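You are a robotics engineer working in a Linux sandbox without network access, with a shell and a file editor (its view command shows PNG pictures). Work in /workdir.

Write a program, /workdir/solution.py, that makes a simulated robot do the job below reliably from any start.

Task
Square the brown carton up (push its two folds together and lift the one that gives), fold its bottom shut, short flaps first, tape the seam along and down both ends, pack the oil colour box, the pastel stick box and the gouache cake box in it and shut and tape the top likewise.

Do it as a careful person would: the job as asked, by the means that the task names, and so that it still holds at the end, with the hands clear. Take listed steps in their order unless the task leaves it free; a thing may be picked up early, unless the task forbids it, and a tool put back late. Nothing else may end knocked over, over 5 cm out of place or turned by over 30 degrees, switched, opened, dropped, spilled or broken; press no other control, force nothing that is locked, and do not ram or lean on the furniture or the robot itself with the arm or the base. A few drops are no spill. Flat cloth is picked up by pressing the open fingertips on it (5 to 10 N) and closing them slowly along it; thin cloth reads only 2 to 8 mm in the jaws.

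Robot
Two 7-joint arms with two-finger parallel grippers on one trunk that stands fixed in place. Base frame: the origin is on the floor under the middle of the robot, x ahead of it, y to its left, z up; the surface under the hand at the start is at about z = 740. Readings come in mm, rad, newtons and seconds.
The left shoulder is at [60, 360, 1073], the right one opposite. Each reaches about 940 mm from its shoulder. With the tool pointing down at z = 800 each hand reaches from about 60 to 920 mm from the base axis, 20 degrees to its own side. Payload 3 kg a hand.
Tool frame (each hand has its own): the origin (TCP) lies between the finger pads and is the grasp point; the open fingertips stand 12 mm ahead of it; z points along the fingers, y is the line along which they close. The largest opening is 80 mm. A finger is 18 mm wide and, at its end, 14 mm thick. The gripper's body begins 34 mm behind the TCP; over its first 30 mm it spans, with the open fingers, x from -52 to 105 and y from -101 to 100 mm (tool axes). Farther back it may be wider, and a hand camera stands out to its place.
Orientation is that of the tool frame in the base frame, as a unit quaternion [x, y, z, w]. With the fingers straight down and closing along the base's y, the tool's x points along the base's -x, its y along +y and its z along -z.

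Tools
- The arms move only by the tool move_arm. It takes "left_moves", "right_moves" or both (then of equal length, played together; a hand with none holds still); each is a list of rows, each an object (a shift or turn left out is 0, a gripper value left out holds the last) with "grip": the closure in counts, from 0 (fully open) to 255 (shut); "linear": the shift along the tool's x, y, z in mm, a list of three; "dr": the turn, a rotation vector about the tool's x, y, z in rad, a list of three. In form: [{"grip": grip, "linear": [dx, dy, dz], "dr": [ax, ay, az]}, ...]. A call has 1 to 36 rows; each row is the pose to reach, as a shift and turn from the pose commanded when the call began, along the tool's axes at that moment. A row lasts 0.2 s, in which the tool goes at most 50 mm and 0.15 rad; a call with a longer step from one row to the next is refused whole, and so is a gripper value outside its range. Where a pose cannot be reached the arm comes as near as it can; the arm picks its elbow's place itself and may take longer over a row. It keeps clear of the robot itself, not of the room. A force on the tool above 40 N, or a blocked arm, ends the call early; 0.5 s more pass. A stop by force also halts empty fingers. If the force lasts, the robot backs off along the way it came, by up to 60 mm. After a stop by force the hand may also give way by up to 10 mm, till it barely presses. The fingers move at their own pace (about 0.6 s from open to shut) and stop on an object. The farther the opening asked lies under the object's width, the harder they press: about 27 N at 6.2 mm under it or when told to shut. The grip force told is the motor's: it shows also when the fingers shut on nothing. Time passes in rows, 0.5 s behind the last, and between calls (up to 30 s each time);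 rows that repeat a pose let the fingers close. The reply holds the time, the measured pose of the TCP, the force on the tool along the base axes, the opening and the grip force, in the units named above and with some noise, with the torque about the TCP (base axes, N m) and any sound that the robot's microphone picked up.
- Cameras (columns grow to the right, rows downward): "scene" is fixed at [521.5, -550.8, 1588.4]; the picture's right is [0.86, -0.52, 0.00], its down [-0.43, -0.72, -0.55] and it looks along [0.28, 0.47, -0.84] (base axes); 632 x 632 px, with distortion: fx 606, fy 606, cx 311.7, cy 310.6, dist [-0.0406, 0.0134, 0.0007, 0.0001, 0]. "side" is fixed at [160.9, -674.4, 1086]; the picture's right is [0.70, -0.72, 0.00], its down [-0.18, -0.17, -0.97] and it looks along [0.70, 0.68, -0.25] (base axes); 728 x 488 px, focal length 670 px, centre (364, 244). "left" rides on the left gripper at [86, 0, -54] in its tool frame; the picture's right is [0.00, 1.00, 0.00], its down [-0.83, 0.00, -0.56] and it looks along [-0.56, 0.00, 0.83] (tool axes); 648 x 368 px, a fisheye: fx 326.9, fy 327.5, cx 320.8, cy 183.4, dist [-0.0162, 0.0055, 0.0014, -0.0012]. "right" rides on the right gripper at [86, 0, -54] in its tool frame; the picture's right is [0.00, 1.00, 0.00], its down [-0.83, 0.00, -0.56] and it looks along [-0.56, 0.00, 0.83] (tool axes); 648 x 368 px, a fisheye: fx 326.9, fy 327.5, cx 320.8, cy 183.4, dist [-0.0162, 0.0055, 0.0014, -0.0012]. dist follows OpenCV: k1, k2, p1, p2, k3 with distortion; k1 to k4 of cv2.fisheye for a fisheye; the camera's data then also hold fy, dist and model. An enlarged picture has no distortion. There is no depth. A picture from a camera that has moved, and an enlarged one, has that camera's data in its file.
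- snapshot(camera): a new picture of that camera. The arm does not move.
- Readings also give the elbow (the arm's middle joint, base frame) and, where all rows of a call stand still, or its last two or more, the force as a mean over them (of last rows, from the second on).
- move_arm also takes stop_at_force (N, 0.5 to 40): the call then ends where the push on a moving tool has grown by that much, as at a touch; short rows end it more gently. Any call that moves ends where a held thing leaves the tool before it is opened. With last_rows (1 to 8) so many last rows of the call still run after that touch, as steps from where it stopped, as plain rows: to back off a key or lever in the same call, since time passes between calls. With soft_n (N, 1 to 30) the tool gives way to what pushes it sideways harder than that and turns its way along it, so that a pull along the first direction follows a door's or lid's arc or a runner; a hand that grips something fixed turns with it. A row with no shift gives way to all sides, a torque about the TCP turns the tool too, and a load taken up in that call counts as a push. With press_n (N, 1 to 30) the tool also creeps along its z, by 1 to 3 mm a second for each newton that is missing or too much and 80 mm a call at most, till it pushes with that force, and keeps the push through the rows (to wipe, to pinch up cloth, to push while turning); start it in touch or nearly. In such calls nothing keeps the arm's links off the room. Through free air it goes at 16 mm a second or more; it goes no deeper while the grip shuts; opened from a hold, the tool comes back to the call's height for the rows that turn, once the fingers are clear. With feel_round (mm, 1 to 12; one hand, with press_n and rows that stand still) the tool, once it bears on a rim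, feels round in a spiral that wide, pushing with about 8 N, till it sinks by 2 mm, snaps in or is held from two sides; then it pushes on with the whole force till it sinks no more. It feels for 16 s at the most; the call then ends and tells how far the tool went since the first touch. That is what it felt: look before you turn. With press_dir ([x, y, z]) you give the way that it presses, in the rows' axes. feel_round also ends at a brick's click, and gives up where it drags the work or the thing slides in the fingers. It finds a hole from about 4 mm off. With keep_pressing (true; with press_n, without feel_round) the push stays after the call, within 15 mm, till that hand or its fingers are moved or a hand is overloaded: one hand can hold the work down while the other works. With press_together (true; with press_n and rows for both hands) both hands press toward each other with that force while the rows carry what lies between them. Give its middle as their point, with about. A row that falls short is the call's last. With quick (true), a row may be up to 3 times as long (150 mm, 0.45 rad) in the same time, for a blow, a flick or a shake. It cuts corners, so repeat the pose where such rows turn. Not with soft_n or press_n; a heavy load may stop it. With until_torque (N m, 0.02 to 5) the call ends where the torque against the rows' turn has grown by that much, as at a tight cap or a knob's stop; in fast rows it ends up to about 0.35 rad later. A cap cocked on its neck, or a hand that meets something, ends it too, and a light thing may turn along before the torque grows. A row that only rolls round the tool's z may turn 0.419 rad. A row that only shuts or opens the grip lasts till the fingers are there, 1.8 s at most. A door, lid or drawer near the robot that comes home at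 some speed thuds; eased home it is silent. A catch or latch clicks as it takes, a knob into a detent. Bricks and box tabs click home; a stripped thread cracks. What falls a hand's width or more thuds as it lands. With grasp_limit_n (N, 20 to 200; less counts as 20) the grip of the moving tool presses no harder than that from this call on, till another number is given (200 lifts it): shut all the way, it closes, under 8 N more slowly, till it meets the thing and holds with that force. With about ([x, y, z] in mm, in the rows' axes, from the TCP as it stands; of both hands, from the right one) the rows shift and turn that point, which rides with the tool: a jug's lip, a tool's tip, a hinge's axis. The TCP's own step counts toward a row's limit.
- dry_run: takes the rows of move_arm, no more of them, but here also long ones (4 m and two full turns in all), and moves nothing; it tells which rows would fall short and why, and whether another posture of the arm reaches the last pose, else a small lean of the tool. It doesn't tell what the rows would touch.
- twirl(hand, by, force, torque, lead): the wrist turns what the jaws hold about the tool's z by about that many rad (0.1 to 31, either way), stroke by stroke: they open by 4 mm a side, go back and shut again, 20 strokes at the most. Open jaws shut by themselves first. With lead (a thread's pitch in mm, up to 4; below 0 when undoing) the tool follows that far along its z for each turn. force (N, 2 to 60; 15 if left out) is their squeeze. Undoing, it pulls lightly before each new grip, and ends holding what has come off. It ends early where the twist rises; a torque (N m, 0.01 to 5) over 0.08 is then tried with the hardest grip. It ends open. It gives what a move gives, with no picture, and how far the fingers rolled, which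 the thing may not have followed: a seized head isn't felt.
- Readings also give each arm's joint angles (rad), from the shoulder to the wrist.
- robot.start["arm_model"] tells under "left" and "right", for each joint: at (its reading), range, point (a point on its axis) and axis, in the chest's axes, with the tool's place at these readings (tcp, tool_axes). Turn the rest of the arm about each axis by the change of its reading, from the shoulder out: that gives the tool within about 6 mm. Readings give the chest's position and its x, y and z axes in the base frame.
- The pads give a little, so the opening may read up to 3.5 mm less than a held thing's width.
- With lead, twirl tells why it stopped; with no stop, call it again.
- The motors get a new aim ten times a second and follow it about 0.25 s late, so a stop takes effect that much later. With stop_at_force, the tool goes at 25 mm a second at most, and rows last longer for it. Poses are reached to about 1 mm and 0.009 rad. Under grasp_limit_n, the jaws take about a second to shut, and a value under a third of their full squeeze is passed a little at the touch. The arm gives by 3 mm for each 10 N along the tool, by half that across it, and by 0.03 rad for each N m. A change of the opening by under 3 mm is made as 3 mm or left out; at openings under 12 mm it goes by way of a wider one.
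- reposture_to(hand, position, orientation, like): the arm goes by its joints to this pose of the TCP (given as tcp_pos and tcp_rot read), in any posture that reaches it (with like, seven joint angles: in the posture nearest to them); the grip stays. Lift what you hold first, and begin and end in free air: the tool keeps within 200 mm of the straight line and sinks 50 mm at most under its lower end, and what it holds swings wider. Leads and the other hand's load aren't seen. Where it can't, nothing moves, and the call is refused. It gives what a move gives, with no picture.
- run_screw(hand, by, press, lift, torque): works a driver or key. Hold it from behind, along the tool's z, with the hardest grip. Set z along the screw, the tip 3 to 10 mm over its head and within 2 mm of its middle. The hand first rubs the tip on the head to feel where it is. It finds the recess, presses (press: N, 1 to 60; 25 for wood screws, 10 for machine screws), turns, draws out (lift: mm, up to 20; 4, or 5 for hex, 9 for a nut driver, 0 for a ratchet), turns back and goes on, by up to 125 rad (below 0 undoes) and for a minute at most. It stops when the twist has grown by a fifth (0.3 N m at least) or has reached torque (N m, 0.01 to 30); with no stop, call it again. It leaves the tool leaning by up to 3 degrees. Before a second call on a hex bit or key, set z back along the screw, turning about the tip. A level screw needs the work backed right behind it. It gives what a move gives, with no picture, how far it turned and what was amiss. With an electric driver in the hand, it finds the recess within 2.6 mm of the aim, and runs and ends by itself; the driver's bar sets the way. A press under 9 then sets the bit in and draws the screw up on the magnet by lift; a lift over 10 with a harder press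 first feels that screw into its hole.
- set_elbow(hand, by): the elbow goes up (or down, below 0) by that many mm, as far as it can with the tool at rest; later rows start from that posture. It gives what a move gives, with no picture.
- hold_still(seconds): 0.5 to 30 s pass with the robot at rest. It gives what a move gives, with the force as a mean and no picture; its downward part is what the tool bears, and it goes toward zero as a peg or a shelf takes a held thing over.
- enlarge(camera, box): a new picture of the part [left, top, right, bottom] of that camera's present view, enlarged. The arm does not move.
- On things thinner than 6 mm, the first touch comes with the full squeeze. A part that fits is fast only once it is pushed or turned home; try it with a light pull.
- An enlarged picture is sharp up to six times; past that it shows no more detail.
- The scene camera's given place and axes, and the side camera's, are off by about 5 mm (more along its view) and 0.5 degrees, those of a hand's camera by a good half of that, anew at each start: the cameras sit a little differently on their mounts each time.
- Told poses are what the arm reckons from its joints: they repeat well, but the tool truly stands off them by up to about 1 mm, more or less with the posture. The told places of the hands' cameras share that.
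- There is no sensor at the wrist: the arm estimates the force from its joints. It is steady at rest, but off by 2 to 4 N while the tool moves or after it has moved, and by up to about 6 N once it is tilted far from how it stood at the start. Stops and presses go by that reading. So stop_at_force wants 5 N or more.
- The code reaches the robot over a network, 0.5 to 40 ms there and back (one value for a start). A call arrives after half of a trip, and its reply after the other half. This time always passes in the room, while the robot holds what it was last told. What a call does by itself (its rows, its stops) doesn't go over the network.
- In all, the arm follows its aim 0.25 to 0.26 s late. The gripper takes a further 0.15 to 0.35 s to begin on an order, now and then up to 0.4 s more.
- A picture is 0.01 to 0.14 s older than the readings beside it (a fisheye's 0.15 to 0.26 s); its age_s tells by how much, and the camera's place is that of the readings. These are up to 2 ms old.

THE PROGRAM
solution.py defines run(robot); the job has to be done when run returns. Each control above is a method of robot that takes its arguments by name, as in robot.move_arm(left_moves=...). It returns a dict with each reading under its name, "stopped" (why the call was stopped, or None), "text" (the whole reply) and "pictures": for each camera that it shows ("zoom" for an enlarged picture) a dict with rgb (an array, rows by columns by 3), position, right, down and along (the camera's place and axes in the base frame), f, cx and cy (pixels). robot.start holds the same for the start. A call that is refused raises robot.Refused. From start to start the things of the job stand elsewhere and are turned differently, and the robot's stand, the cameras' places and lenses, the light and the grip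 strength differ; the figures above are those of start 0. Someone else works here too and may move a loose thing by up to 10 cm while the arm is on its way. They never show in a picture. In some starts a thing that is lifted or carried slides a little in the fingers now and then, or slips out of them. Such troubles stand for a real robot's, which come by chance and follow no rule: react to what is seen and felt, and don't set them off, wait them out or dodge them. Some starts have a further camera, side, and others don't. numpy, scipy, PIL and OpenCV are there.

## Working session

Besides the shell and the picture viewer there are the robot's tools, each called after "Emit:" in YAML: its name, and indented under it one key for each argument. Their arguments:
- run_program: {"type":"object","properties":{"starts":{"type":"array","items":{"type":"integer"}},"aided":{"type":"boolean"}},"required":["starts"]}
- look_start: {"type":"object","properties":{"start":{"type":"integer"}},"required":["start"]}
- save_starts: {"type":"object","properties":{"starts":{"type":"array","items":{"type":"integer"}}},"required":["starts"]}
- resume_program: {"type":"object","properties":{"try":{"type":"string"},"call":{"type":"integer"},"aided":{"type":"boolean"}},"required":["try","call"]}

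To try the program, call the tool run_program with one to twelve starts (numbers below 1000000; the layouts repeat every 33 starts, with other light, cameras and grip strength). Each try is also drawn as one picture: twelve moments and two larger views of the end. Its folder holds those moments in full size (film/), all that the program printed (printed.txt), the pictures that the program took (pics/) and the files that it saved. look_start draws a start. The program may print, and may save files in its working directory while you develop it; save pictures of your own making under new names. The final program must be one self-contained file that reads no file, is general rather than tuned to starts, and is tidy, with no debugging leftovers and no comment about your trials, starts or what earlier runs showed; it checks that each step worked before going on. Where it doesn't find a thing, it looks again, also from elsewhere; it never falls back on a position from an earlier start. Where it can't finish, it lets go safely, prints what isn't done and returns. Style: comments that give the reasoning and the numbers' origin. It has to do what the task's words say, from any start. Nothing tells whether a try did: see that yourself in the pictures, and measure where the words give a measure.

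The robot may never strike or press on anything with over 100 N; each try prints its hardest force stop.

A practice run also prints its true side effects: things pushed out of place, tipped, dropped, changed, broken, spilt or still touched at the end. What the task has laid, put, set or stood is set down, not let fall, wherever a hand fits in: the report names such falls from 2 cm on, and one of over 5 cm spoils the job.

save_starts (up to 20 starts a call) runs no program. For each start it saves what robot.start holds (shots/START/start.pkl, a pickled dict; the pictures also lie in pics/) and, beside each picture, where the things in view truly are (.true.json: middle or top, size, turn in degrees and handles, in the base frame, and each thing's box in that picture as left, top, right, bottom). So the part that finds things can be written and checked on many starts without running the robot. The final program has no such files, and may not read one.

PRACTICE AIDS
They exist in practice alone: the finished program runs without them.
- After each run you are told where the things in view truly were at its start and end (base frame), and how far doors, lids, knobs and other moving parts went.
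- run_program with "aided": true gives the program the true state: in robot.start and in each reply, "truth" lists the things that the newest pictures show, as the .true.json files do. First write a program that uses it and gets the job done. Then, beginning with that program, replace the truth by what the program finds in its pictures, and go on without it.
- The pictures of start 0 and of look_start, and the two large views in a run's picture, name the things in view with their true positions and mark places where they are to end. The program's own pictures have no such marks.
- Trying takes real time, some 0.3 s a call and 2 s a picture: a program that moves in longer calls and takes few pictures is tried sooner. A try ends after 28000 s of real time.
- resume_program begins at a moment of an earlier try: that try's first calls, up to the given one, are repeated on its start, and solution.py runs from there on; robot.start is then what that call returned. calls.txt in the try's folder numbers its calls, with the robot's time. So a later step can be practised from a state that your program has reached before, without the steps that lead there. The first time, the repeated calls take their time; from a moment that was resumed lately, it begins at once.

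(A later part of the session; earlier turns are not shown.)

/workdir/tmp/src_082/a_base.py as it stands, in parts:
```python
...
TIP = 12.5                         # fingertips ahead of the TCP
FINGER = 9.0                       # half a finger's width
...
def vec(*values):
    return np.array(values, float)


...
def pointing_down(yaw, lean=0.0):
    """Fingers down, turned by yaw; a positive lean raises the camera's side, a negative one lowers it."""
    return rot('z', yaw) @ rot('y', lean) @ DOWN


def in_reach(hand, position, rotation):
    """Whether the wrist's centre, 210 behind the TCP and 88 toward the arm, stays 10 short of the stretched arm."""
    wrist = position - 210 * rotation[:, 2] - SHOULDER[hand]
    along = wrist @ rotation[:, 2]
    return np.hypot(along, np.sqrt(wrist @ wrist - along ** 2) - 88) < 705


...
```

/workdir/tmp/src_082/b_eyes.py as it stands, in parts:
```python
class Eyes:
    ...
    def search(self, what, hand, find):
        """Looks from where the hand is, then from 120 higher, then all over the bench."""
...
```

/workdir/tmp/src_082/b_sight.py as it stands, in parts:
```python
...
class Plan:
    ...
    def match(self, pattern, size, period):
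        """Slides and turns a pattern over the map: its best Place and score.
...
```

```bash
cd /workdir; grep -n "square_up\|lay_out\|# .* \(flat\|lying\)" runs/083_start404/log.txt | cut -c1-300 | head -50
```

```text
62:  # 8 flat[1] [ 701.4 -158.    -7.5] ERR [-1.5 -1.6 -0.5]
63:90.8 lay_out_flat:1164 R[ 701.6 -157.8  799.8]F[-0.1  1.3  1.6]o80.0g0m58 C[712 -82 742] y-97.0 t0 phi2 b -0 0 0 0 t nan 0 0 0 
64:92.0 lay_out_flat:1167 R[ 701.  -157.4  768.8]F[-0.5  1.3  1.5]o80.0g0m54 C[712 -82 742] y-97.0 t0 phi2 b -0 0 0 0 t nan 0 0 0 
65:93.5 lay_out_flat:1168 R[ 701.5 -157.6  764.8]F[-4.7  1.8 11. ]o79.9g0m54 C[713 -82 742] y-97.0 t0 phi2 b -0 0 0 0 t nan 0 0 0 
66:96.2 lay_out_flat:1171 R[660.5 -10.6 764.7]F[-1.4  1.  10.5]o80.0g0m51 C[663  63 742] y-90.0 t0 phi2 b 0 0 0 0 t nan 0 0 0 
67:97.2 lay_out_flat:1173 R[660.4 -11.9 819.6]F[-0.6  1.2  1.5]o80.0g0m57 C[663  63 742] y-90.0 t0 phi2 b 0 0 0 0 t nan 0 0 0 
70:  # 9 flat[1] [661.9 -13.6   0.4] ERR [-1.1 -1.6  0.4]
71:103.4 square_up:1202 L[660.3 196.2 823.5]F[-0.2  0.  -1.2]o36.7g0m66 C[663  63 742] y-90.0 t0 phi2 b 0 0 0 0 t nan 0 0 0 
72:106.5 square_up:1202 R[ 662.9 -225.5  821.9]F[-0.5  1.   2.4]o36.7g0m64 C[663  63 742] y-90.0 t0 phi2 b 0 0 0 0 t nan 0 0 0 
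73:107.5 square_up:1204 L[660.7 197.3 772.7]F[ 1.1  0.  -0.1]o36.7g0m62 R[ 663.6 -223.9  773.1]F[-0.7  1.4  1.1]o36.7g0m62 C[663  63 742] y-90.0 t0 phi2 b 0 0 0 0 t nan 0 0 0 
74:108.6 square_up:1205 L[660.5 197.2 752.8]F[-0.6 -1.2  2.3]o36.9g1m59 R[ 663.6 -224.1  752.6]F[1.1 1.4 1.4]o36.7g0m59 C[663  63 742] y-90.0 t0 phi2 b 0 0 0 0 t nan 0 0 0 
75:110.5 square_up:1207 L[662.4 179.6 752.8]F[-0.7 30.2  2.7]o36.7g0m58 R[ 664.5 -207.1  752.3]F[ -0.7 -29.1   3.7]o37.0g1m59 C[664  62 742] y-90.0 t0 phi2 b 0 0 0 0 t nan 0 0 0 
76:112.3 square_up:1208 L[662.5 179.1 769.5]F[-0.8 29.9 -0.4]o36.7g0m60 R[ 664.4 -207.1  753.9]F[  0.3 -29.3   1.2]o37.0g1m59 C[664  61 750] y-90.0 t5 phi7 b 0 0 0 0 t nan 0 0 0 
77:114.2 square_up:1209 L[660.8 172.1 814. ]F[0.  7.7 1. ]o36.7g0m66 R[ 664.  -194.4  810.2]F[ 0.  -6.6  2.4]o37.0g1m66 C[663  58 773] y-90.0 t17 phi41 b -0 0 0 0 t nan 0 0 0 
78:118.5 square_up:1216 L[660.9 125.3 890.8]F[ 0.9 -0.1 -2.3]o36.7g0m64 R[662.1 -63.3 898.3]F[-0.7  0.1  0.3]o36.7g0m69 C[662  65 835] y-90.0 t52 phi124 b -0 0 0 0 t nan 0 0 0 
79:121.9 square_up:1218 L[660.6 180.8 786.3]F[ 0.9 -0.9 -1.5]o36.7g0m60 R[ 662.9 -123.5  883.2]F[-0.5  0.8  1.4]o36.7g0m71 C[658  79 779] y-90.0 t20 phi49 b -0 0 0 0 t nan 0 0 0 
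80:124.4 square_up:1219 L[659.7 226.1 816.3]F[ 0.9 -0.7 -1.3]o36.7g0m62 R[ 663.1 -168.   949.4]F[0.9 0.  1.2]o36.7g0m69 C[658  86 742] y-90.0 t0 phi50 b 0 0 0 -0 t nan 0 0 -0 
81:  # == square_up at t=124.4
88:  # 10 lying[2] [654.2  86.   -0.2  49.7] ERR [-3.8  0.  -0.2]
93:145.5 square_up:1202 L[654.5 222.8 816.1]F[ 0.8  0.  -1. ]o36.9g0m61 C[658  86 742] y-90.0 t0 phi50 b 0 0 0 -0 t -0 0 0 -0 
94:147.9 square_up:1202 R[ 653.5 -144.8  938. ]F[0.6 1.8 1.8]o36.9g0m68 C[658  86 742] y-90.0 t0 phi50 b 0 0 0 -0 t -0 0 0 -0 
95:148.9 square_up:1204 L[655.3 224.3 783.4]F[ 0.8  0.5 -1.1]o36.9g0m62 R[ 654.  -145.7  907.4]F[0.3 1.1 1.7]o36.9g0m67 C[658  86 742] y-90.0 t0 phi50 b 0 0 0 -0 t -0 0 0 -0  stopped in row 2 (left hand): the force on the tool passed its limit at 49 N (the readings are from after the stop); the comm
113:  # 11 lying[2] [655.7  85.2  -1.4  54. ] ERR [-2.3 -0.8 -1.4]
118:172.1 square_up:1202 L[658.7 220.6 814.4]F[-0.4  0.2 -0.8]o36.7g0m62 C[658  86 742] y-90.0 t0 phi50 b 0 0 0 -0 t -0 0 0 -0 
119:175.2 square_up:1202 R[ 650.4 -139.2  945. ]F[0.6 1.2 1.1]o36.9g0m68 C[658  86 742] y-90.0 t0 phi50 b 0 0 0 -0 t -0 0 0 -0 
120:176.2 square_up:1204 L[659.5 223.  784.2]F[ 0.3 -0.5  0.7]o36.7g0m60 R[ 650.4 -139.4  915.4]F[0.3 1.2 0.9]o36.9g0m67 C[658  86 742] y-90.0 t0 phi50 b 0 0 0 -0 t -0 0 0 -0  stopped in row 2 (left hand): the force on the tool passed its limit at 42 N (the readings are from after the stop); the com
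139:  # 12 lying[2] [656.   84.7  -1.4  54.3] ERR [-2.  -1.3 -1.4]
144:202.6 square_up:1202 L[657.4 221.5 814.6]F[-0.6 -0.1  0.9]o36.9g0m62 C[658  86 742] y-90.0 t0 phi50 b 0 0 0 -0 t -0 0 0 -0 
145:204.9 square_up:1202 R[ 650.1 -135.6  947.5]F[ 0.5 -0.1  1. ]o36.9g0m69 C[658  86 742] y-90.0 t0 phi50 b 0 0 0 -0 t -0 0 0 -0 
146:206.6 square_up:1204 L[659.4 221.5 765.1]F[ 0.1 -1.3 -0.7]o36.9g0m61 R[ 650.2 -138.1  896.3]F[0.3 2.  1.9]o36.9g0m67 C[658  86 742] y-90.0 t0 phi50 b 0 0 0 -0 t -0 0 0 -0 
147:207.7 square_up:1205 L[659.5 221.1 754.5]F[-7.6 -1.  20.4]o36.9g0m60 R[ 649.9 -138.2  876.3]F[-0.8  0.7 -0.6]o36.9g0m67 C[658  86 742] y-90.0 t0 phi50 b 0 0 0 -0 t -0 0 0 -0 
148:211.9 square_up:1215 L[657.8 174.9 859. ]F[-1.2  0.  -0.4]o36.9g0m65 R[ 650.2 -138.1  856. ]F[0.  0.8 1.4]o36.9g0m67 C[662  78 742] y-92.0 t0 phi40 b 0 0 0 0 t -0 0 0 0 
149:215.2 square_up:1216 L[657.9 148.4 891.9]F[ 1.3 -0.9 -2.7]o36.9g0m65 R[653.2 -40.7 898.8]F[0.4 0.7 1.5]o36.9g0m68 C[662  78 742] y-92.0 t0 phi40 b 0 0 0 0 t -0 0 0 0 
150:218.5 square_up:1218 L[658.3 205.2 786.8]F[-0.7 -1.7 -1. ]o36.9g0m63 R[ 651.2 -101.9  883.6]F[0.8 1.3 1.6]o36.9g0m70 C[662  78 742] y-92.0 t0 phi40 b 0 0 0 0 t -0 0 0 0 
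151:221.0 square_up:1219 L[660.2 249.8 817.7]F[ 0.8 -0.8 -0.3]o36.9g0m62 R[ 649.8 -146.3  948.7]F[-0.2  1.4  0.8]o36.9g0m67 C[662  78 742] y-92.0 t0 phi40 b 0 0 0 0 t -0 0 0 0 
152:  # == square_up at t=221.0
159:  # 13 lying[2] [657.   77.1  -2.9  45.3] ERR [-5.  -0.9 -0.9]
164:242.6 square_up:1202 L[663.9 212.8 818.5]F[ 0.8 -0.7 -1.6]o37.0g0m64 C[662  78 742] y-92.0 t0 phi40 b 0 0 0 0 t -0 0 0 0 
165:245.7 square_up:1202 R[ 644.8 -165.1  930. ]F[0.1 0.4 1.2]o36.9g0m64 C[662  78 742] y-92.0 t0 phi40 b 0 0 0 0 t -0 0 0 0 
166:247.4 square_up:1204 L[663.7 213.1 767.6]F[-0.4 -0.7  0.5]o37.0g0m60 R[ 643.9 -162.3  881.1]F[0.7 0.9 0.2]o36.9g0m64 C[662  78 742] y-92.0 t0 phi40 b 0 0 0 0 t -0 0 0 0 
167:248.5 square_up:1205 L[664.3 213.2 753.5]F[-5.5 -0.4 12.7]o38.0g3m58 R[ 643.6 -162.1  860.6]F[1.8 0.9 1.8]o36.9g0m64 C[662  78 742] y-92.0 t0 phi40 b 0 0 0 0 t -0 0 0 0 
168:253.2 square_up:1215 L[661.  172.7 847.5]F[-0.4 -1.3 -0.6]o37.0g0m67 R[ 644.5 -154.3  845.4]F[-0.4  1.   1.7]o36.9g0m64 C[660  70 742] y-93.0 t0 phi35 b 0 0 0 0 t 0 0 0 0 
169:256.7 square_up:1216 L[660.  141.3 890. ]F[ 0.8 -1.8 -1.6]o37.0g0m62 R[650.1 -47.2 898.6]F[0.4 0.3 1.2]o36.9g0m69 C[660  70 742] y-93.0 t0 phi38 b 0 0 0 0 t 0 0 0 0 
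170:260.1 square_up:1218 L[662.2 196.3 784.9]F[ 0.5 -0.7 -1.6]o37.0g0m59 R[ 646.9 -107.7  883.8]F[0.1 0.  1.4]o36.9g0m69 C[660  70 742] y-93.0 t0 phi38 b 0 0 0 0 t 0 0 0 0 
171:262.6 square_up:1219 L[664.9 241.7 815.6]F[ 0.3 -1.2 -1.3]o37.0g0m63 R[ 645.  -151.7  949.2]F[1.1 2.1 1.2]o36.9g0m66 C[660  70 742] y-93.0 t0 phi38 b 0 0 0 0 t 0 0 0 0 
172:  # == square_up at t=262.6
179:  # 14 lying[2] [659.3  69.8  -2.6  39.4] ERR [-0.7 -0.2  0.4]
184:284.7 square_up:1202 L[665.6 206.5 818.5]F[ 0.2 -0.3 -1.1]o37.3g0m64 C[660  70 742] y-93.0 t0 phi38 b 0 0 0 0 t 0 0 0 0 
185:287.0 square_up:1202 R[ 648.3 -178.9  919.2]F[0.6 1.  2.2]o36.9g0m64 C[660  70 742] y-93.0 t0 phi38 b 0 0 0 0 t 0 0 0 0 
186:288.7 square_up:1204 L[665.3 204.4 769.2]F[-1.3 -0.9  0.6]o37.3g0m58 R[ 647.3 -183.1  867.6]F[0.1 0.8 0.4]o36.9g0m62 C[660  70 742] y-93.0 t0 phi38 b 0 0 0 0 t 0 0 0 0 
```

```bash
cd /workdir; for s in 250 253 255 259 263 396 404 407 410 414 416 422; do echo -n "$s: "; grep -E "square_up:(1216|1218|1219)|lying" runs/083_start$s/log.txt | head -4 | sed 's/  */ /g; s/\[ /[/g' | grep -oE "F\[[^]]*\]|t[0-9]+ phi[0-9]+|lying.*ERR" | tr '\n' ' '; echo; done
```

```text
250: F[-2. 1.5 -2.6] F[-0.7 -1.7 1.6] t42 phi133 F[-1.4 -1.1 -2.2] F[0.9 -0.5 1.2] t0 phi70 F[-1.6 -0.9 -2.3] F[-0.5 -0.4 -0.8] t0 phi70 lying[2] [670.4 59.9 0.2 69.7] ERR 
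253: F[-1.5 1.8 0.4] F[-0.5 -2.2 -0.5] t42 phi133 F[-0.5 1.3 0.7] F[-1.2 0.9 0. ] t0 phi70 F[-0.3 0.2 1.3] F[-1. -0.3 -2.1] t0 phi70 lying[2] [661.2 58.7 -2.4 71.5] ERR 
255: F[0.8 1. 3.1] F[-1.3 -2.6 0.6] t42 phi133 F[0.6 -1.7 2.2] F[-0.5 -0.3 0.8] t0 phi70 F[0.5 -1.8 1.9] F[-1.1 -0.2 -1. ] t0 phi70 lying[2] [665.6 61.6 0.8 69.4] ERR 
259: F[-2.5 1.1 0.6] F[-0.8 -1.8 -1.3] F[-2.1 -0.4 2.2] F[1.5 -0.5 -1.3] F[-0.9 0.8 -2. ] F[0.5 1.9 -0.1] lying[2] [659. 38.9 1.8 70. ] ERR 
263: F[-0.1 0.8 -1.1] F[-0.5 -1.6 -0.3] F[0.7 1.9 -1.4] F[0.1 0.8 0. ] F[1. 1.6 -2.6] F[0.8 0.7 -0.3] lying[2] [668.6 61.2 -4.2 70.9] ERR 
396: F[-2.5 1.4 -2.6] F[-0.3 -3. -1.4] t42 phi133 F[-1.6 0.4 -1.5] F[-1.7 0.7 -0.9] t0 phi70 F[-2.7 0.2 -1.5] F[0.5 -1. -1.3] t0 phi70 lying[2] [674.8 57.5 1.5 69.9] ERR 
404: F[0.9 -0.1 -2.3] F[-0.7 0.1 0.3] t52 phi124 F[0.9 -0.9 -1.5] F[-0.5 0.8 1.4] t20 phi49 F[0.9 -0.7 -1.3] F[0.9 0. 1.2] t0 phi50 lying[2] [654.2 86. -0.2 49.7] ERR 
407: F[-2.9 -0.8 3. ] F[0.5 -0.8 0.3] t42 phi133 F[-1.7 0.4 1.5] F[0.9 1.7 0.6] t0 phi70 F[-1.4 -1.8 2. ] F[1.2 0.8 -0.8] t0 phi69 lying[2] [655. 49.9 3.5 69.5] ERR 
410: F[0.1 1. -1.1] F[1. -2.3 -0.1] t42 phi134 F[0.1 -1. 0. ] F[1.3 -0.5 0.4] t0 phi71 F[-0.6 -1.6 0.1] F[1.1 -1.1 0.5] t0 phi71 lying[2] [661.8 58.7 2.9 71.1] ERR 
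414: F[-0.2 1.1 0.1] F[-0.3 -2.6 -1.5] F[0.1 0.4 -0.1] F[0.1 1.5 0.9] F[0.4 0.5 -0.6] F[-1.1 -0.1 -0.6] lying[2] [662.4 61.8 1.5 73.1] ERR 
416: F[1.1 3.1 1. ] F[-1.7 -1.7 -0.1] t42 phi133 F[0.2 0.3 1. ] F[-1. 1.6 0.7] t0 phi70 F[1.6 1. 0.4] F[-1.1 -0.2 -0.4] t0 phi69 lying[2] [661.1 62.4 -2.4 68.4] ERR 
422: F[-0.6 4.7 0. ] F[1. -1.8 -0.6] F[0.4 1.6 0.9] F[1.5 1.7 0.1] F[0.5 0.6 -1.5] F[1.3 1.2 -1.3] lying[2] [662.1 62.4 3.1 73.7] ERR 
```

```bash
cd /workdir; grep -n "square_up\|stand_up\|# .* \(flat\|lying\)\|== " runs/083_start404/log.txt | sed -n '52,100p' | sed 's/  */ /g; s/\[ /[/g' | cut -c1-220
```

```text
189:297.3 square_up:1216 L[662.7 134.9 893.3]F[2.1 4. 2.9]o37.1g0m48 R[654.1 -56.8 903.6]F[-3. -1.2 11.5]o36.9g0m70 C[660 40 816] y-93.0 t43 phi132 b 0 0 0 0 t 0 0 0 0 
190:300.7 square_up:1218 L[665.3 189.4 786. ]F[0.2 3.4 -0.4]o37.4g0m53 R[651.2 -118.6 888.1]F[-1.5 -3. 11.5]o36.9g0m69 C[661 68 760] y-93.0 t10 phi73 b 0 0 0 0 t 0 0 0 0 
191:303.2 square_up:1219 L[667.4 233. 816.5]F[0.5 -0.8 -1.4]o37.3g0m57 R[647.5 -161.3 948.7]F[1.1 1.7 0.5]o36.9g0m66 C[661 72 742] y-93.0 t0 phi66 b 0 0 0 0 t 0 0 0 0 
192: # == square_up at t=303.2
200: # 15 lying[2] [658. 72. -2.7 65.1] ERR [-3. -0. 0.3]
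205:325.8 stand_up:1228 R[542.7 -42.6 998.3]F[0.9 0.7 1.1]o50.0g0m58 C[661 72 742] y-93.0 t0 phi66 b 0 0 0 0 t 0 0 0 0 
206:329.5 stand_up:1229 R[499.2 14.7 878.9]F[-1.3 1.5 -1.6]o50.0g0m42 C[661 72 742] y-93.0 t0 phi66 b 0 0 0 0 t 0 0 0 0 
207:331.4 stand_up:1231 R[558.3 12.5 878.9]F[-1.1 0.5 -0.8]o50.0g0m37 C[661 72 742] y-93.0 t0 phi66 b 0 0 0 0 t 0 0 0 0 
208:334.5 stand_up:1232 R[558.5 12.3 879.5]F[-1.4 0.7 -0.9]o3.4g18m37 C[661 76 742] y-93.0 t0 phi64 b 0 0 0 0 t 0 0 0 0 
209:335.6 stand_up:1240 R[558.4 12.5 959.7]F[-0.6 1.3 -1.7]o3.4g18m40 C[658 55 812] y-93.0 t1 phi72 b 0 0 1 0 t 0 0 0 0 
210:342.1 stand_up:1241 R[612.5 -116.3 995.2]F[0. 1.1 0.9]o3.4g18m64 C[635 33 889] y-171.0 t87 phi73 b 0 0 -2 0 t 0 0 0 0 
211:344.4 stand_up:1243 R[613.2 -116.8 963.9]F[1.1 0.4 1.6]o3.4g18m62 C[636 36 864] y-171.0 t90 phi73 b 0 0 -0 0 t 0 0 -0 0 stopped in row 9 (right hand): the force on the tool changed by as much as was asked; the comman
212:345.6 stand_up:1245 R[613.2 -116.9 963.9]F[1.2 0.3 2. ]o34.4g0m62 C[636 36 864] y-171.0 t90 phi73 b 0 0 -0 0 t 0 0 -0 0 
213:346.5 stand_up:1246 R[612.5 -116.4 1043.5]F[1.1 1.6 1.2]o34.4g0m67 C[636 36 864] y-171.0 t90 phi73 b 0 0 -0 0 t 0 0 -0 0 
217: # == erect at t=350.5
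218: # == fetch_gun at t=350.5
235: # == crease_short_flap at t=384.2
236: # == fetch_gun at t=384.2
253: # == crease_short_flap at t=415.4
254: # == fetch_gun at t=415.4
265: # == centre at t=430.8
286: # == fold_long_flaps at t=469.5
287: # == fetch_gun at t=469.5
295: # == hold_seam at t=480.7
329: # == tape at t=555.0
340: # == fetch_gun at t=573.6
351: # == slide_shut at t=591.3
362: # == slide_shut at t=611.5
363: # == turn_round at t=611.5
374: # == slide_shut at t=627.5
382: # == hold_seam at t=636.1
417: # == tape at t=711.9
433: # == shut_and_tape at t=739.5
434: # == fetch_gun at t=739.5
448: # == turn_over at t=770.3
456: # == spread_long_flaps at t=782.3
477: # == put_in at t=815.8
501: # == put_in at t=855.8
525: # == put_in at t=894.3
539: # == centre at t=914.3
540: # == pack at t=914.3
541: # == fetch_gun at t=914.3
558: # == crease_short_flap at t=949.5
559: # == fetch_gun at t=949.5
576: # == crease_short_flap at t=979.1
577: # == fetch_gun at t=979.1
588: # == centre at t=994.6
609: # == fold_long_flaps at t=1032.8
610: # == fetch_gun at t=1032.8
```

```bash
cd /workdir; sed -n '400,436p' runs/083_start396/log.txt | sed 's/  */ /g; s/\[ /[/g' | cut -c1-420
```

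```text
 # == shut_and_tape at t=682.1
682.8 fetch_gun:1503 L[501.9 380.1 1099.7]F[-0.3 0.2 -0.9]o79.9g0m41 C[687 25 864] y174.0 t90 phi87 b 90 nan 90 nan t nan nan 1 nan 
684.0 fetch_gun:1503 L[501.9 380.1 1099.7]F[-0.3 0.2 -0.8]o79.9g0m41 C[687 25 864] y174.0 t90 phi87 b 90 nan 90 nan t nan nan 1 nan 
684.7 fetch_gun:1503 R[500.1 -379.5 1100.4]F[-1. -0.3 -0.4]o79.9g0m40 C[687 25 864] y174.0 t90 phi87 b 90 nan 90 nan t nan nan 1 nan 
685.9 fetch_gun:1503 R[500.4 -380.7 1099. ]F[-0.6 -0.2 -1. ]o79.9g0m40 C[687 25 864] y174.0 t90 phi87 b 90 nan 90 nan t nan nan 1 nan 
687.6 fallen_gun:858 R[640.5 -489.7 1092.8]F[-0.8 0.5 -1. ]o79.9g0m70 C[687 25 864] y174.0 t90 phinan b nan nan 90 nan t nan nan nan nan 
688.6 shoot:803 L[501.9 380.1 1099.7]F[0.6 0.7 -0.4]o79.9g0m41 R[640.5 -489.5 1092.6]F[-0.1 0.7 -1.3]o79.9g0m70 C[687 25 864] y174.0 t90 phinan b nan nan 90 nan t nan nan nan nan 
691.0 fallen_gun:858 R[654. -330.6 1092.2]F[0.5 0.1 -1. ]o79.9g0m70 C[687 25 864] y174.0 t90 phi87 b 90 90 90 90 t 0 1 1 nan 
692.0 shoot:803 L[501.9 380. 1099.7]F[0.4 0.6 -0.7]o79.9g0m41 R[654. -330.2 1092.3]F[-0.1 0.5 -0.5]o79.9g0m70 C[687 25 864] y174.0 t90 phi87 b 90 90 90 90 t 0 1 1 nan 
698.7 fallen_gun:858 R[797.4 -436. 1093.5]F[-1.1 0.2 0.2]o79.9g0m54 C[687 25 864] y174.0 t90 phinan b nan 90 90 nan t nan nan nan nan 
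699.7 shoot:803 L[501.9 380.1 1099.7]F[1. -1.1 -0.7]o79.9g0m41 R[797.5 -436.2 1092.2]F[-2.1 -0.1 0.1]o79.9g0m55 C[687 25 864] y174.0 t90 phinan b nan 90 90 nan t nan nan nan nan 
702.1 fallen_gun:858 R[804.9 -277.1 1092. ]F[-0.9 0.3 -1.3]o79.9g0m50 C[687 25 864] y174.0 t90 phi87 b 90 90 90 90 t nan 1 1 nan 
703.1 shoot:803 L[501.9 380. 1099.7]F[0.5 0.1 -0.7]o79.9g0m41 R[804.9 -276.8 1091.6]F[-0.7 0.6 -1.4]o79.9g0m50 C[687 25 864] y174.0 t90 phi87 b 90 90 90 90 t nan 1 1 nan 
 # 35 fallen_gun[4] (array([986.3, -403.7, -90.5]), array([0.4, -0.9, 0. ])) ERR [-2.4 -0.4 0.5]
709.0 fetch_gun:1523 R[812.1 -327.8 1089.6]F[0.1 -0.6 -0.1]o79.9g0m24 C[687 25 864] y174.0 t90 phi87 b 90 90 90 90 t nan 1 1 nan right hand out of reach, approached as far as the arm can: row 8 (row 8: the arm is stretched; short by 8.0 mm and 0.14 rad)
709.8 fetch_gun:1523 R[812.1 -327.6 1089.7]F[0.1 -0.6 -0.1]o79.9g0m24 C[687 25 864] y174.0 t90 phi87 b 90 90 90 90 t nan 1 1 nan 
712.7 fetch_gun:1523 R[499.3 -379.1 1100. ]F[0.4 -0.4 -2. ]o79.9g0m40 C[687 25 864] y174.0 t90 phi87 b 90 nan 90 nan t nan nan 1 nan 
716.8 fetch_gun:1523 R[835.2 -473.3 1086.8]F[-1. 0.5 0.2]o79.9g0m26 C[687 25 864] y174.0 t90 phinan b nan nan nan nan t nan nan nan nan 
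718.9 drag:1091 R[968.1 -480.6 959.5]F[-0.7 0.8 0. ]o2.4g0m24 C[687 25 864] y174.0 t90 phinan b nan nan nan nan t nan nan nan nan right hand out of reach, approached as far as the arm can: row 6 (row 6: the arm is stretched; short by 21.0 mm and 0.035 rad)
719.6 drag:1094 R[968.1 -480.4 957.9]F[-0.3 0. -0.6]o2.4g0m24 C[687 25 864] y174.0 t90 phinan b nan nan nan nan t nan nan nan nan right hand out of reach, approached as far as the arm can: row 1 (row 1: the arm is stretched; short by 6.0 mm and 0.0 rad)
 # ~~~~~~~^^^^^^^^^^^^^^^^^^^^^^^^^^^^^^^^^^^^^^^^^^^^^^^^^^^^^^^^^^^^^^
 File "solution.py", line 216, in go
 return self.move({hand: way}, **options)
 ~~~~~~~~~^^^^^^^^^^^^^^^^^^^^^^^^
 File "solution.py", line 212, in move
 raise Trouble(stopped) if stopped else OutOfReach('a pose was out of reach')
<run_path>.OutOfReach: a pose was out of reach

721.4 back_off:974 L[502.2 380.1 1170.4]F[0.2 -0.5 -0.4]o79.9g0m50 C[687 25 864] y174.0 t90 phinan b nan nan nan nan t nan nan nan nan 
722.1 back_off:976 L[502.1 380.1 1170.2]F[0. -0.4 -0.2]o79.9g0m50 C[687 25 864] y174.0 t90 phinan b nan nan nan nan t nan nan nan nan 
723.2 back_off:976 L[502.3 380. 1099.3]F[0.9 0.3 -0.9]o79.9g0m41 C[687 25 864] y174.0 t90 phinan b nan nan nan nan t nan nan nan nan 
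725.0 back_off:974 R[966.3 -480.4 1016.6]F[-1.1 0.6 -0.8]o2.4g0m25 C[687 25 864] y174.0 t90 phinan b nan nan nan nan t nan nan nan nan right hand out of reach, approached as far as the arm can: row 6 (row 6: the arm is stretched; short by 12.0 mm and 0.0 rad)
725.7 back_off:976 R[966.1 -480.5 1016. ]F[-0.8 0.9 -0.8]o2.4g0m25 C[687 25 864] y174.0 t90 phinan b nan nan nan nan t nan nan nan nan 
730.1 back_off:976 R[499.6 -379.3 1099.1]F[0.6 0.2 -0.6]o79.7g0m40 C[687 25 864] y174.0 t90 phi87 b 90 nan 90 nan t nan nan 1 nan 
731.5 back_off:976 R[500.1 -379.8 1099.5]F[-0.3 0.2 -0.2]o79.7g0m40 C[687 25 864] y174.0 t90 phi87 b 90 nan 90 nan t nan nan 1 nan 
 # == back_off at t=731.5
734.6 hover:877 L[637.8 93.2 1167.4]F[0.3 -0.1 -0.9]o79.9g0m82 R[610.1 -184.7 1167.8]F[-0.3 -0.1 -0.4]o79.7g0m75 C[687 25 864] y174.0 t90 phi87 b 90 90 90 90 t 0 1 1 1 
```

```bash
cd /workdir; sed -n '366,386p' runs/083_start396/log.txt | sed 's/  */ /g; s/\[ /[/g; s/C\[.* t [0-9nan-]* [0-9nan-]* [0-9nan-]* [0-9nan-]*//' | cut -c1-260; echo; sed -n '222,232p' runs/083_start396/log.txt | sed 's/  */ /g; s/\[ /[/g; s/C\[.* t [0-9nan-]* [0-9nan-]* [0-9nan-]* [0-9nan-]*//' | cut -c1-260; grep -n "fallen_gun\[" runs/083_start396/log.txt | cut -c1-150
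```

```text
632.5 tape:1664 R[428.5 -24.9 1001.9]F[1.1 0.1 -4. ]o22.1g42m23  TW-0,[_1.1_-0.7__0.2]
634.2 tape:1665 L[694.7 139.6 1044. ]F[-0.8 -0.4 -0.6]o79.9g0m76  TW-1,[_1.3_-0.6_-2._]
638.7 tape:1667 R[570.7 -239.5 965.5]F[1.3 1.9 -4.1]o22.1g42m46  TW-1,[_0.7__0.1_-2.2]
641.1 return_gun:1571 R[776.7 -419.7 914.6]F[0.6 0.7 -0.5]o0.0g30m52  TW-63,[-57.1_-16.4__52.1] stopped in row 9 (right hand): the held thing left the tool; the commanded pose is now the measured one
 # ^^^^^^^^^^^^^^^^^^^^^^^^^^^^^^^^^^^^^^^^^^^^^^^^^^^^
 File "solution.py", line 216, in go
 return self.move({hand: way}, **options)
 ~~~~~~~~~^^^^^^^^^^^^^^^^^^^^^^^^
 File "solution.py", line 203, in move
 raise Slipped(f'something slipped from the {hand} hand')
<run_path>.Slipped: something slipped from the right hand

642.9 back_off:974 L[695.2 139.6 1114.4]F[0.5 0.3 -0.7]o79.9g0m79  
643.6 back_off:976 L[694.8 140.7 1114.7]F[0.4 -0.3 -1. ]o79.9g0m79  
646.1 back_off:976 L[501.8 380.9 1099.5]F[0.7 -0.9 -0.1]o79.9g0m41  
648.0 back_off:974 R[741.7 -476.9 934.3]F[0.7 -0.6 0.1]o0.0g31m57  
648.9 back_off:976 R[741.8 -476.8 1000. ]F[0.7 0.8 0.1]o0.0g30m64  
653.6 back_off:976 R[500.5 -379.7 1100.3]F[-0.3 -0.8 -1.4]o79.9g0m41  
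 # == back_off at t=653.6
656.1 hover:877 L[640.5 92.6 1166.8]F[0.3 0.6 -1. ]o79.9g0m81 R[610. -184.2 1167.4]F[0.3 -0.6 -0.1]o79.9g0m75  
657.1 shoot:803 L[640. 94. 1166.2]F[0.4 1.2 -1.5]o79.9g0m81 R[610. -184.2 1167.3]F[-0.6 0.3 -0.8]o79.9g0m75  

364.1 tape:1642 R[684.1 -59.7 1092.2]F[1. 0.7 1.8]o0.0g32m66  stopped in row 16 (right hand): the held thing left the tool; the commanded pose is now the measured one
 # ~~~~~~~^^^^^^^^^^^^^^^^^^^^^^^^^^^^^^^^^^^^^^^^^^^^
 File "solution.py", line 216, in go
 return self.move({hand: way}, **options)
 ~~~~~~~~~^^^^^^^^^^^^^^^^^^^^^^^^
 File "solution.py", line 203, in move
 raise Slipped(f'something slipped from the {hand} hand')
<run_path>.Slipped: something slipped from the right hand

365.9 back_off:974 L[585.3 -45.7 998.3]F[-1.1 1.4 0.2]o46.1g0m53  
366.6 back_off:976 L[585.3 -46.4 1006.2]F[-1. 1.5 -1.7]o46.1g0m54  
265:  # 25 fallen_gun[10] (array([ 945.4, -142.7,  -52.5]), array([0., 0., 1.])) ERR [ 2.8 -0.8 -0.5]
285:  # 27 fallen_gun[2] (array([ 945. , -142.7,  -51.5]), array([0., 0., 1.])) ERR [ 2.  -1.3  0.5]
300:  # 28 fallen_gun[2] (array([ 802.6, -340.8,  -47.1]), array([0., 0., 1.])) ERR [ 1.2 -0.7 -0.1]
318:  # 29 fallen_gun[2] (array([ 788.1, -449.5,    7.6]), array([0., 0., 1.])) ERR [ 2.7  2.1 -0.4]
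413:  # 35 fallen_gun[4] (array([ 986.3, -403.7,  -90.5]), array([ 0.4, -0.9,  0. ])) ERR [-2.4 -0.4  0.5]
447:  # 37 fallen_gun[2] (array([ 986. , -404. ,  -91.2]), array([ 0.4, -0.9,  0. ])) ERR [-2.3 -0.7 -0.2]
481:  # 39 fallen_gun[2] (array([ 986.4, -404.2,  -90.9]), array([ 0.4, -0.9,  0. ])) ERR [-2.1 -0.9  0.1]
514:  # 41 fallen_gun[2] (array([ 986.2, -404.7,  -92.3]), array([ 0.4, -0.9,  0. ])) ERR [-1.4 -1.4 -1.3]
545:  # 43 fallen_gun[2] (array([ 986.4, -403.9,  -91.3]), array([ 0.4, -0.9,  0. ])) ERR [-1.8 -0.6 -0.3]
576:  # 45 fallen_gun[2] (array([ 986.8, -404.9,  -91.7]), array([ 0.4, -0.9,  0. ])) ERR [-1.2 -1.6 -0.7]
606:  # 47 fallen_gun[2] (array([ 986.6, -404. ,  -91.5]), array([ 0.4, -0.9,  0. ])) ERR [-1.5 -0.7 -0.5]
637:  # 49 fallen_gun[2] (array([ 986.4, -403.8,  -91.4]), array([ 0.4, -0.9,  0. ])) ERR [-1.8 -0.6 -0.4]
```

View /workdir/runs/083_start396/film.png

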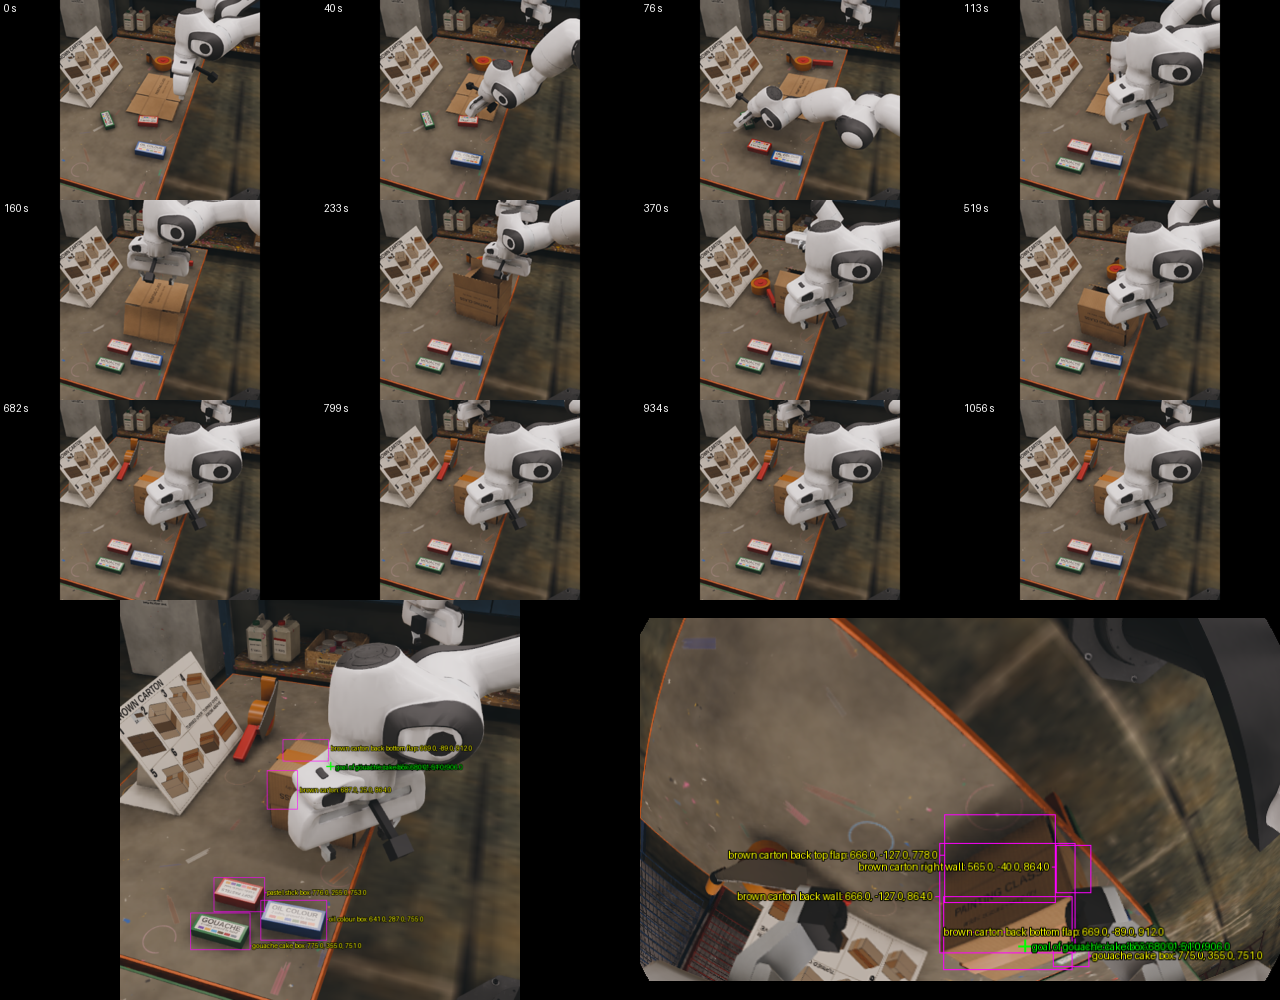

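```bash
cd /workdir; cat > dev/slips.py <<'E'
import re,glob,sys
for f in sorted(sum((glob.glob(f'runs/{r}_*/log.txt') for r in sys.argv[1:]),[])):
    L=open(f).read().split('\n'); 
    for i,l in enumerate(L):
        if 'left the tool' in l and 'right hand' in l and re.search(r' (tape|return_gun|tumble_gun|bear_on|stand_up|grasp_gun):',l):
            prev=next(x for x in L[i-1::-1] if re.match(r'\d',x) and ' R[' in x)
            g=lambda x:re.sub(r'\s+',' ',re.search(r'R\[[^]]*\]',x).group(0))+' '+re.search(r'R\[[^]]*\]F\[[^]]*\](o[\d.]+g\d+)',x).group(1)
            nxt=next((x for x in L[i:] if 'fallen_gun[' in x),'')
            print(f[5:17],l.split()[0],l.split()[1],g(prev),'->',g(l),'|',re.sub(r'array|\s+',' ',nxt.split(']',1)[-1].split('ERR')[0]))
E
python3 dev/slips.py 075 076 077 078 079 080 083; ls runs | grep -c .
```

```text
076_start252 338.2 tape:1609 R[ 671.9 -586.6 768.4] o22.0g37 -> R[ 681.8 -548.3 809. ] o0.0g26 |  ( ([ 748.7, -524.8, -7.1]),  ([0., 0., 1.])) 
076_start253 388.3 return_gun:1552 R[ 645.4 -29.7 1169.8] o22.1g30 -> R[ 683. -310.8 1050.4] o0.0g23 |  ( ([ 781. , -409.5, -146.2]),  ([ 0., 0., -1.])) 
076_start255 349.2 tape:1611 R[ 781.7 -574.1 864.3] o22.0g27 -> R[ 726.9 -472.4 886.3] o0.0g21 |  ( ([ 943.3, -542.6, -123.2]),  ([0., 0., 1.])) 
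076_start260 995.1 tape:1611 R[ 681.3 -515.7 863.7] o21.9g40 -> R[ 625.4 -366.2 891.4] o0.0g31 |  ( ([ 810.9, -385. , -101.8]),  ([0., 0., 1.])) 
083_start253 491.5 tape:1628 R[ 667.1 -489.4 768.8] o22.1g30 -> R[ 698. -440.6 833.9] o0.0g21 |  ( ([ 753.7, -403.5, -47.6]),  ([0., 0., 1.])) 
083_start259 328.1 tape:1630 R[ 726.9 -515.2 864.3] o22.1g23 -> R[ 705.1 -476.2 881.7] o0.0g17 |  ( ([ 909.1, -543. , -100. ]),  ([0., 0., 1.])) 
083_start396 364.1 tape:1642 R[ 810. -74. 1095.] o22.8g42 -> R[ 684.1 -59.7 1092.2] o0.0g32 |  ( ([ 945.4, -142.7, -52.5]),  ([0., 0., 1.])) 
083_start396 641.1 return_gun:1571 R[ 570.7 -239.5 965.5] o22.1g42 -> R[ 776.7 -419.7 914.6] o0.0g30 |  ( ([ 986.3, -403.7, -90.5]),  ([ 0.4, -0.9, 0. ])) 
083_start414 809.3 return_gun:1571 R[ 531.9 -212.6 965.6] o22.1g42 -> R[ 677. -465.1 916.7] o0.0g30 |  ( ([ 785.5, -401.8, -101.1]),  ([0., 0., 1.])) 
083_start416 331.7 tape:1630 R[ 681. -571.7 863.7] o22.1g43 -> R[ 592. -298.2 896.7] o0.0g30 |  ( ([ 769.4, -302.8, -42.7]),  ([0., 0., 1.])) 
147
```

```bash
cd /workdir; cat > tmp/r.py <<'E'
exec(open('src/a_base.py').read())
for z in (762,796,850,915):
    out=[]
    for lean in (30,40,50,55,60,70):
        def ft(d):
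            r=pointing_down(180,lean); p=vec(60+d,-360,z)
            return p-TIP*r[:,2]+FINGER*r[:,0], r
        out.append(max(d for d in range(700,1000) if in_reach('right',*ft(d))))
    print(z,out)
E
python3 tmp/r.py; sed -n '286,300p' runs/083_start396/log.txt | sed 's/  */ /g; s/\[ /[/g; s/C\[.* t [0-9nan-]* [0-9nan-]* [0-9nan-]* [0-9nan-]*//' | cut -c1-200; cat dev/x2.py
```

```text
762 [866, 882, 888, 887, 884, 869]
796 [873, 890, 898, 899, 897, 885]
850 [881, 900, 912, 914, 913, 905]
915 [884, 907, 922, 926, 927, 923]
482.0 fetch_gun:1523 R[775.6 -184.7 976.1]F[-1.4 1.3 -0.2]o79.7g0m39  
483.9 drag:1091 R[919.6 -149.9 836.1]F[-0.8 0.7 -0.3]o2.2g0m29  
485.0 drag:1094 R[919.9 -148.8 817.6]F[-1.6 1.3 0. ]o2.2g0m26  
486.6 drag:1094 R[920. -149. 809.4]F[-2.4 0.1 3.9]o1.9g0m25  
490.5 drag:1094 R[776.6 -351.7 809.2]F[1.8 2.5 4.3]o2.2g0m21  
491.5 drag:1094 R[775.7 -353. 841.2]F[-0.6 1.2 -1.5]o2.2g0m24  
492.2 fetch_gun:1503 L[499.7 378.9 1100.4]F[0.5 -1.3 -0.4]o79.9g0m41  
493.3 fetch_gun:1503 L[499.7 378.9 1100.3]F[0.5 -1.3 -0.4]o79.9g0m41  
494.7 fetch_gun:1503 R[775.6 -353.2 1000.1]F[-0.9 0.4 -1.3]o2.2g0m37  
499.4 fetch_gun:1503 R[499.2 -379.6 1099.8]F[-1. 0.8 -0.5]o79.7g0m40  
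501.9 fallen_gun:858 R[645.2 -433.5 1094. ]F[-1.8 0.1 -1.2]o79.7g0m69  
502.9 shoot:803 L[499.7 379. 1100.4]F[0.6 0.2 -1.4]o79.9g0m41 R[645.2 -433.6 1093.7]F[-1.3 0.2 -1.2]o79.7g0m69  
505.4 fallen_gun:858 R[644. -273.8 1093.4]F[-0.5 -1. -0.6]o79.7g0m69  
506.5 shoot:803 L[499.7 379.1 1100.4]F[0. 0. -1.7]o79.9g0m41 R[644. -273.7 1093.5]F[-0.6 -0.9 -0.4]o79.7g0m69  
 # 28 fallen_gun[2] (array([802.6, -340.8, -47.1]), array([0., 0., 1.])) ERR [1.2 -0.7 -0.1]

# own drops: the fingers open on the way from the gun's place to the carton
DROP = dict(left=None)
_c1 = Arms._call
def _c2(self, method, **a):
    rows = a.get('right_moves')
    if DROP['left'] is not None and self.holding['right'] == 'gun' and rows:
        k = DROP['left']; DROP['left'] -= len(rows)
        if k < len(rows):
            DROP['left'] = None
            rows = [dict(r) for r in rows[:k + 3]]
            for r in rows[k:]: r['grip'] = counts(45)
            _c1(self, method, **{**a, 'right_moves': rows}); self.trim('right'); self.holding['right'] = None
            self.rest(1.5); note('DROPPED at', self.pose('right')[0], 'pitch', np.degrees(np.arcsin(self.pose('right')[1][2, 0])))
            raise Slipped('own drop')
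    _c1(self, method, **a)
Arms._call = _c2
_tape = Job.tape
def tape(self):
    seed = int(abs(self.gun.origin[0] * 7 + self.gun.origin[1] * 13) * 100) % 1000
    rng = np.random.default_rng(seed)
    for k in rng.permutation(DROPS):
        DROP['left'] = int(k + rng.integers(-2, 3)); note('drop planned at row', DROP['left'])
        try: _tape(self); print('no drop'); break
        except Slipped as e: note('slipped', e)
        for attempt in range(3):
            try:
                self.back_off(); self.look(); self.fetch_gun(); break
            except Trouble as e: print('recovery:', e); note(''.join(traceback.format_exc().splitlines(True)[-7:]))
        else: raise Stop
        print('recovered at', round(self.arms.last['t']))
        self.slide_to_spot()
    raise Stop
Job.tape = tape
DROPS = [27, 31, 35, 39, 44]
```

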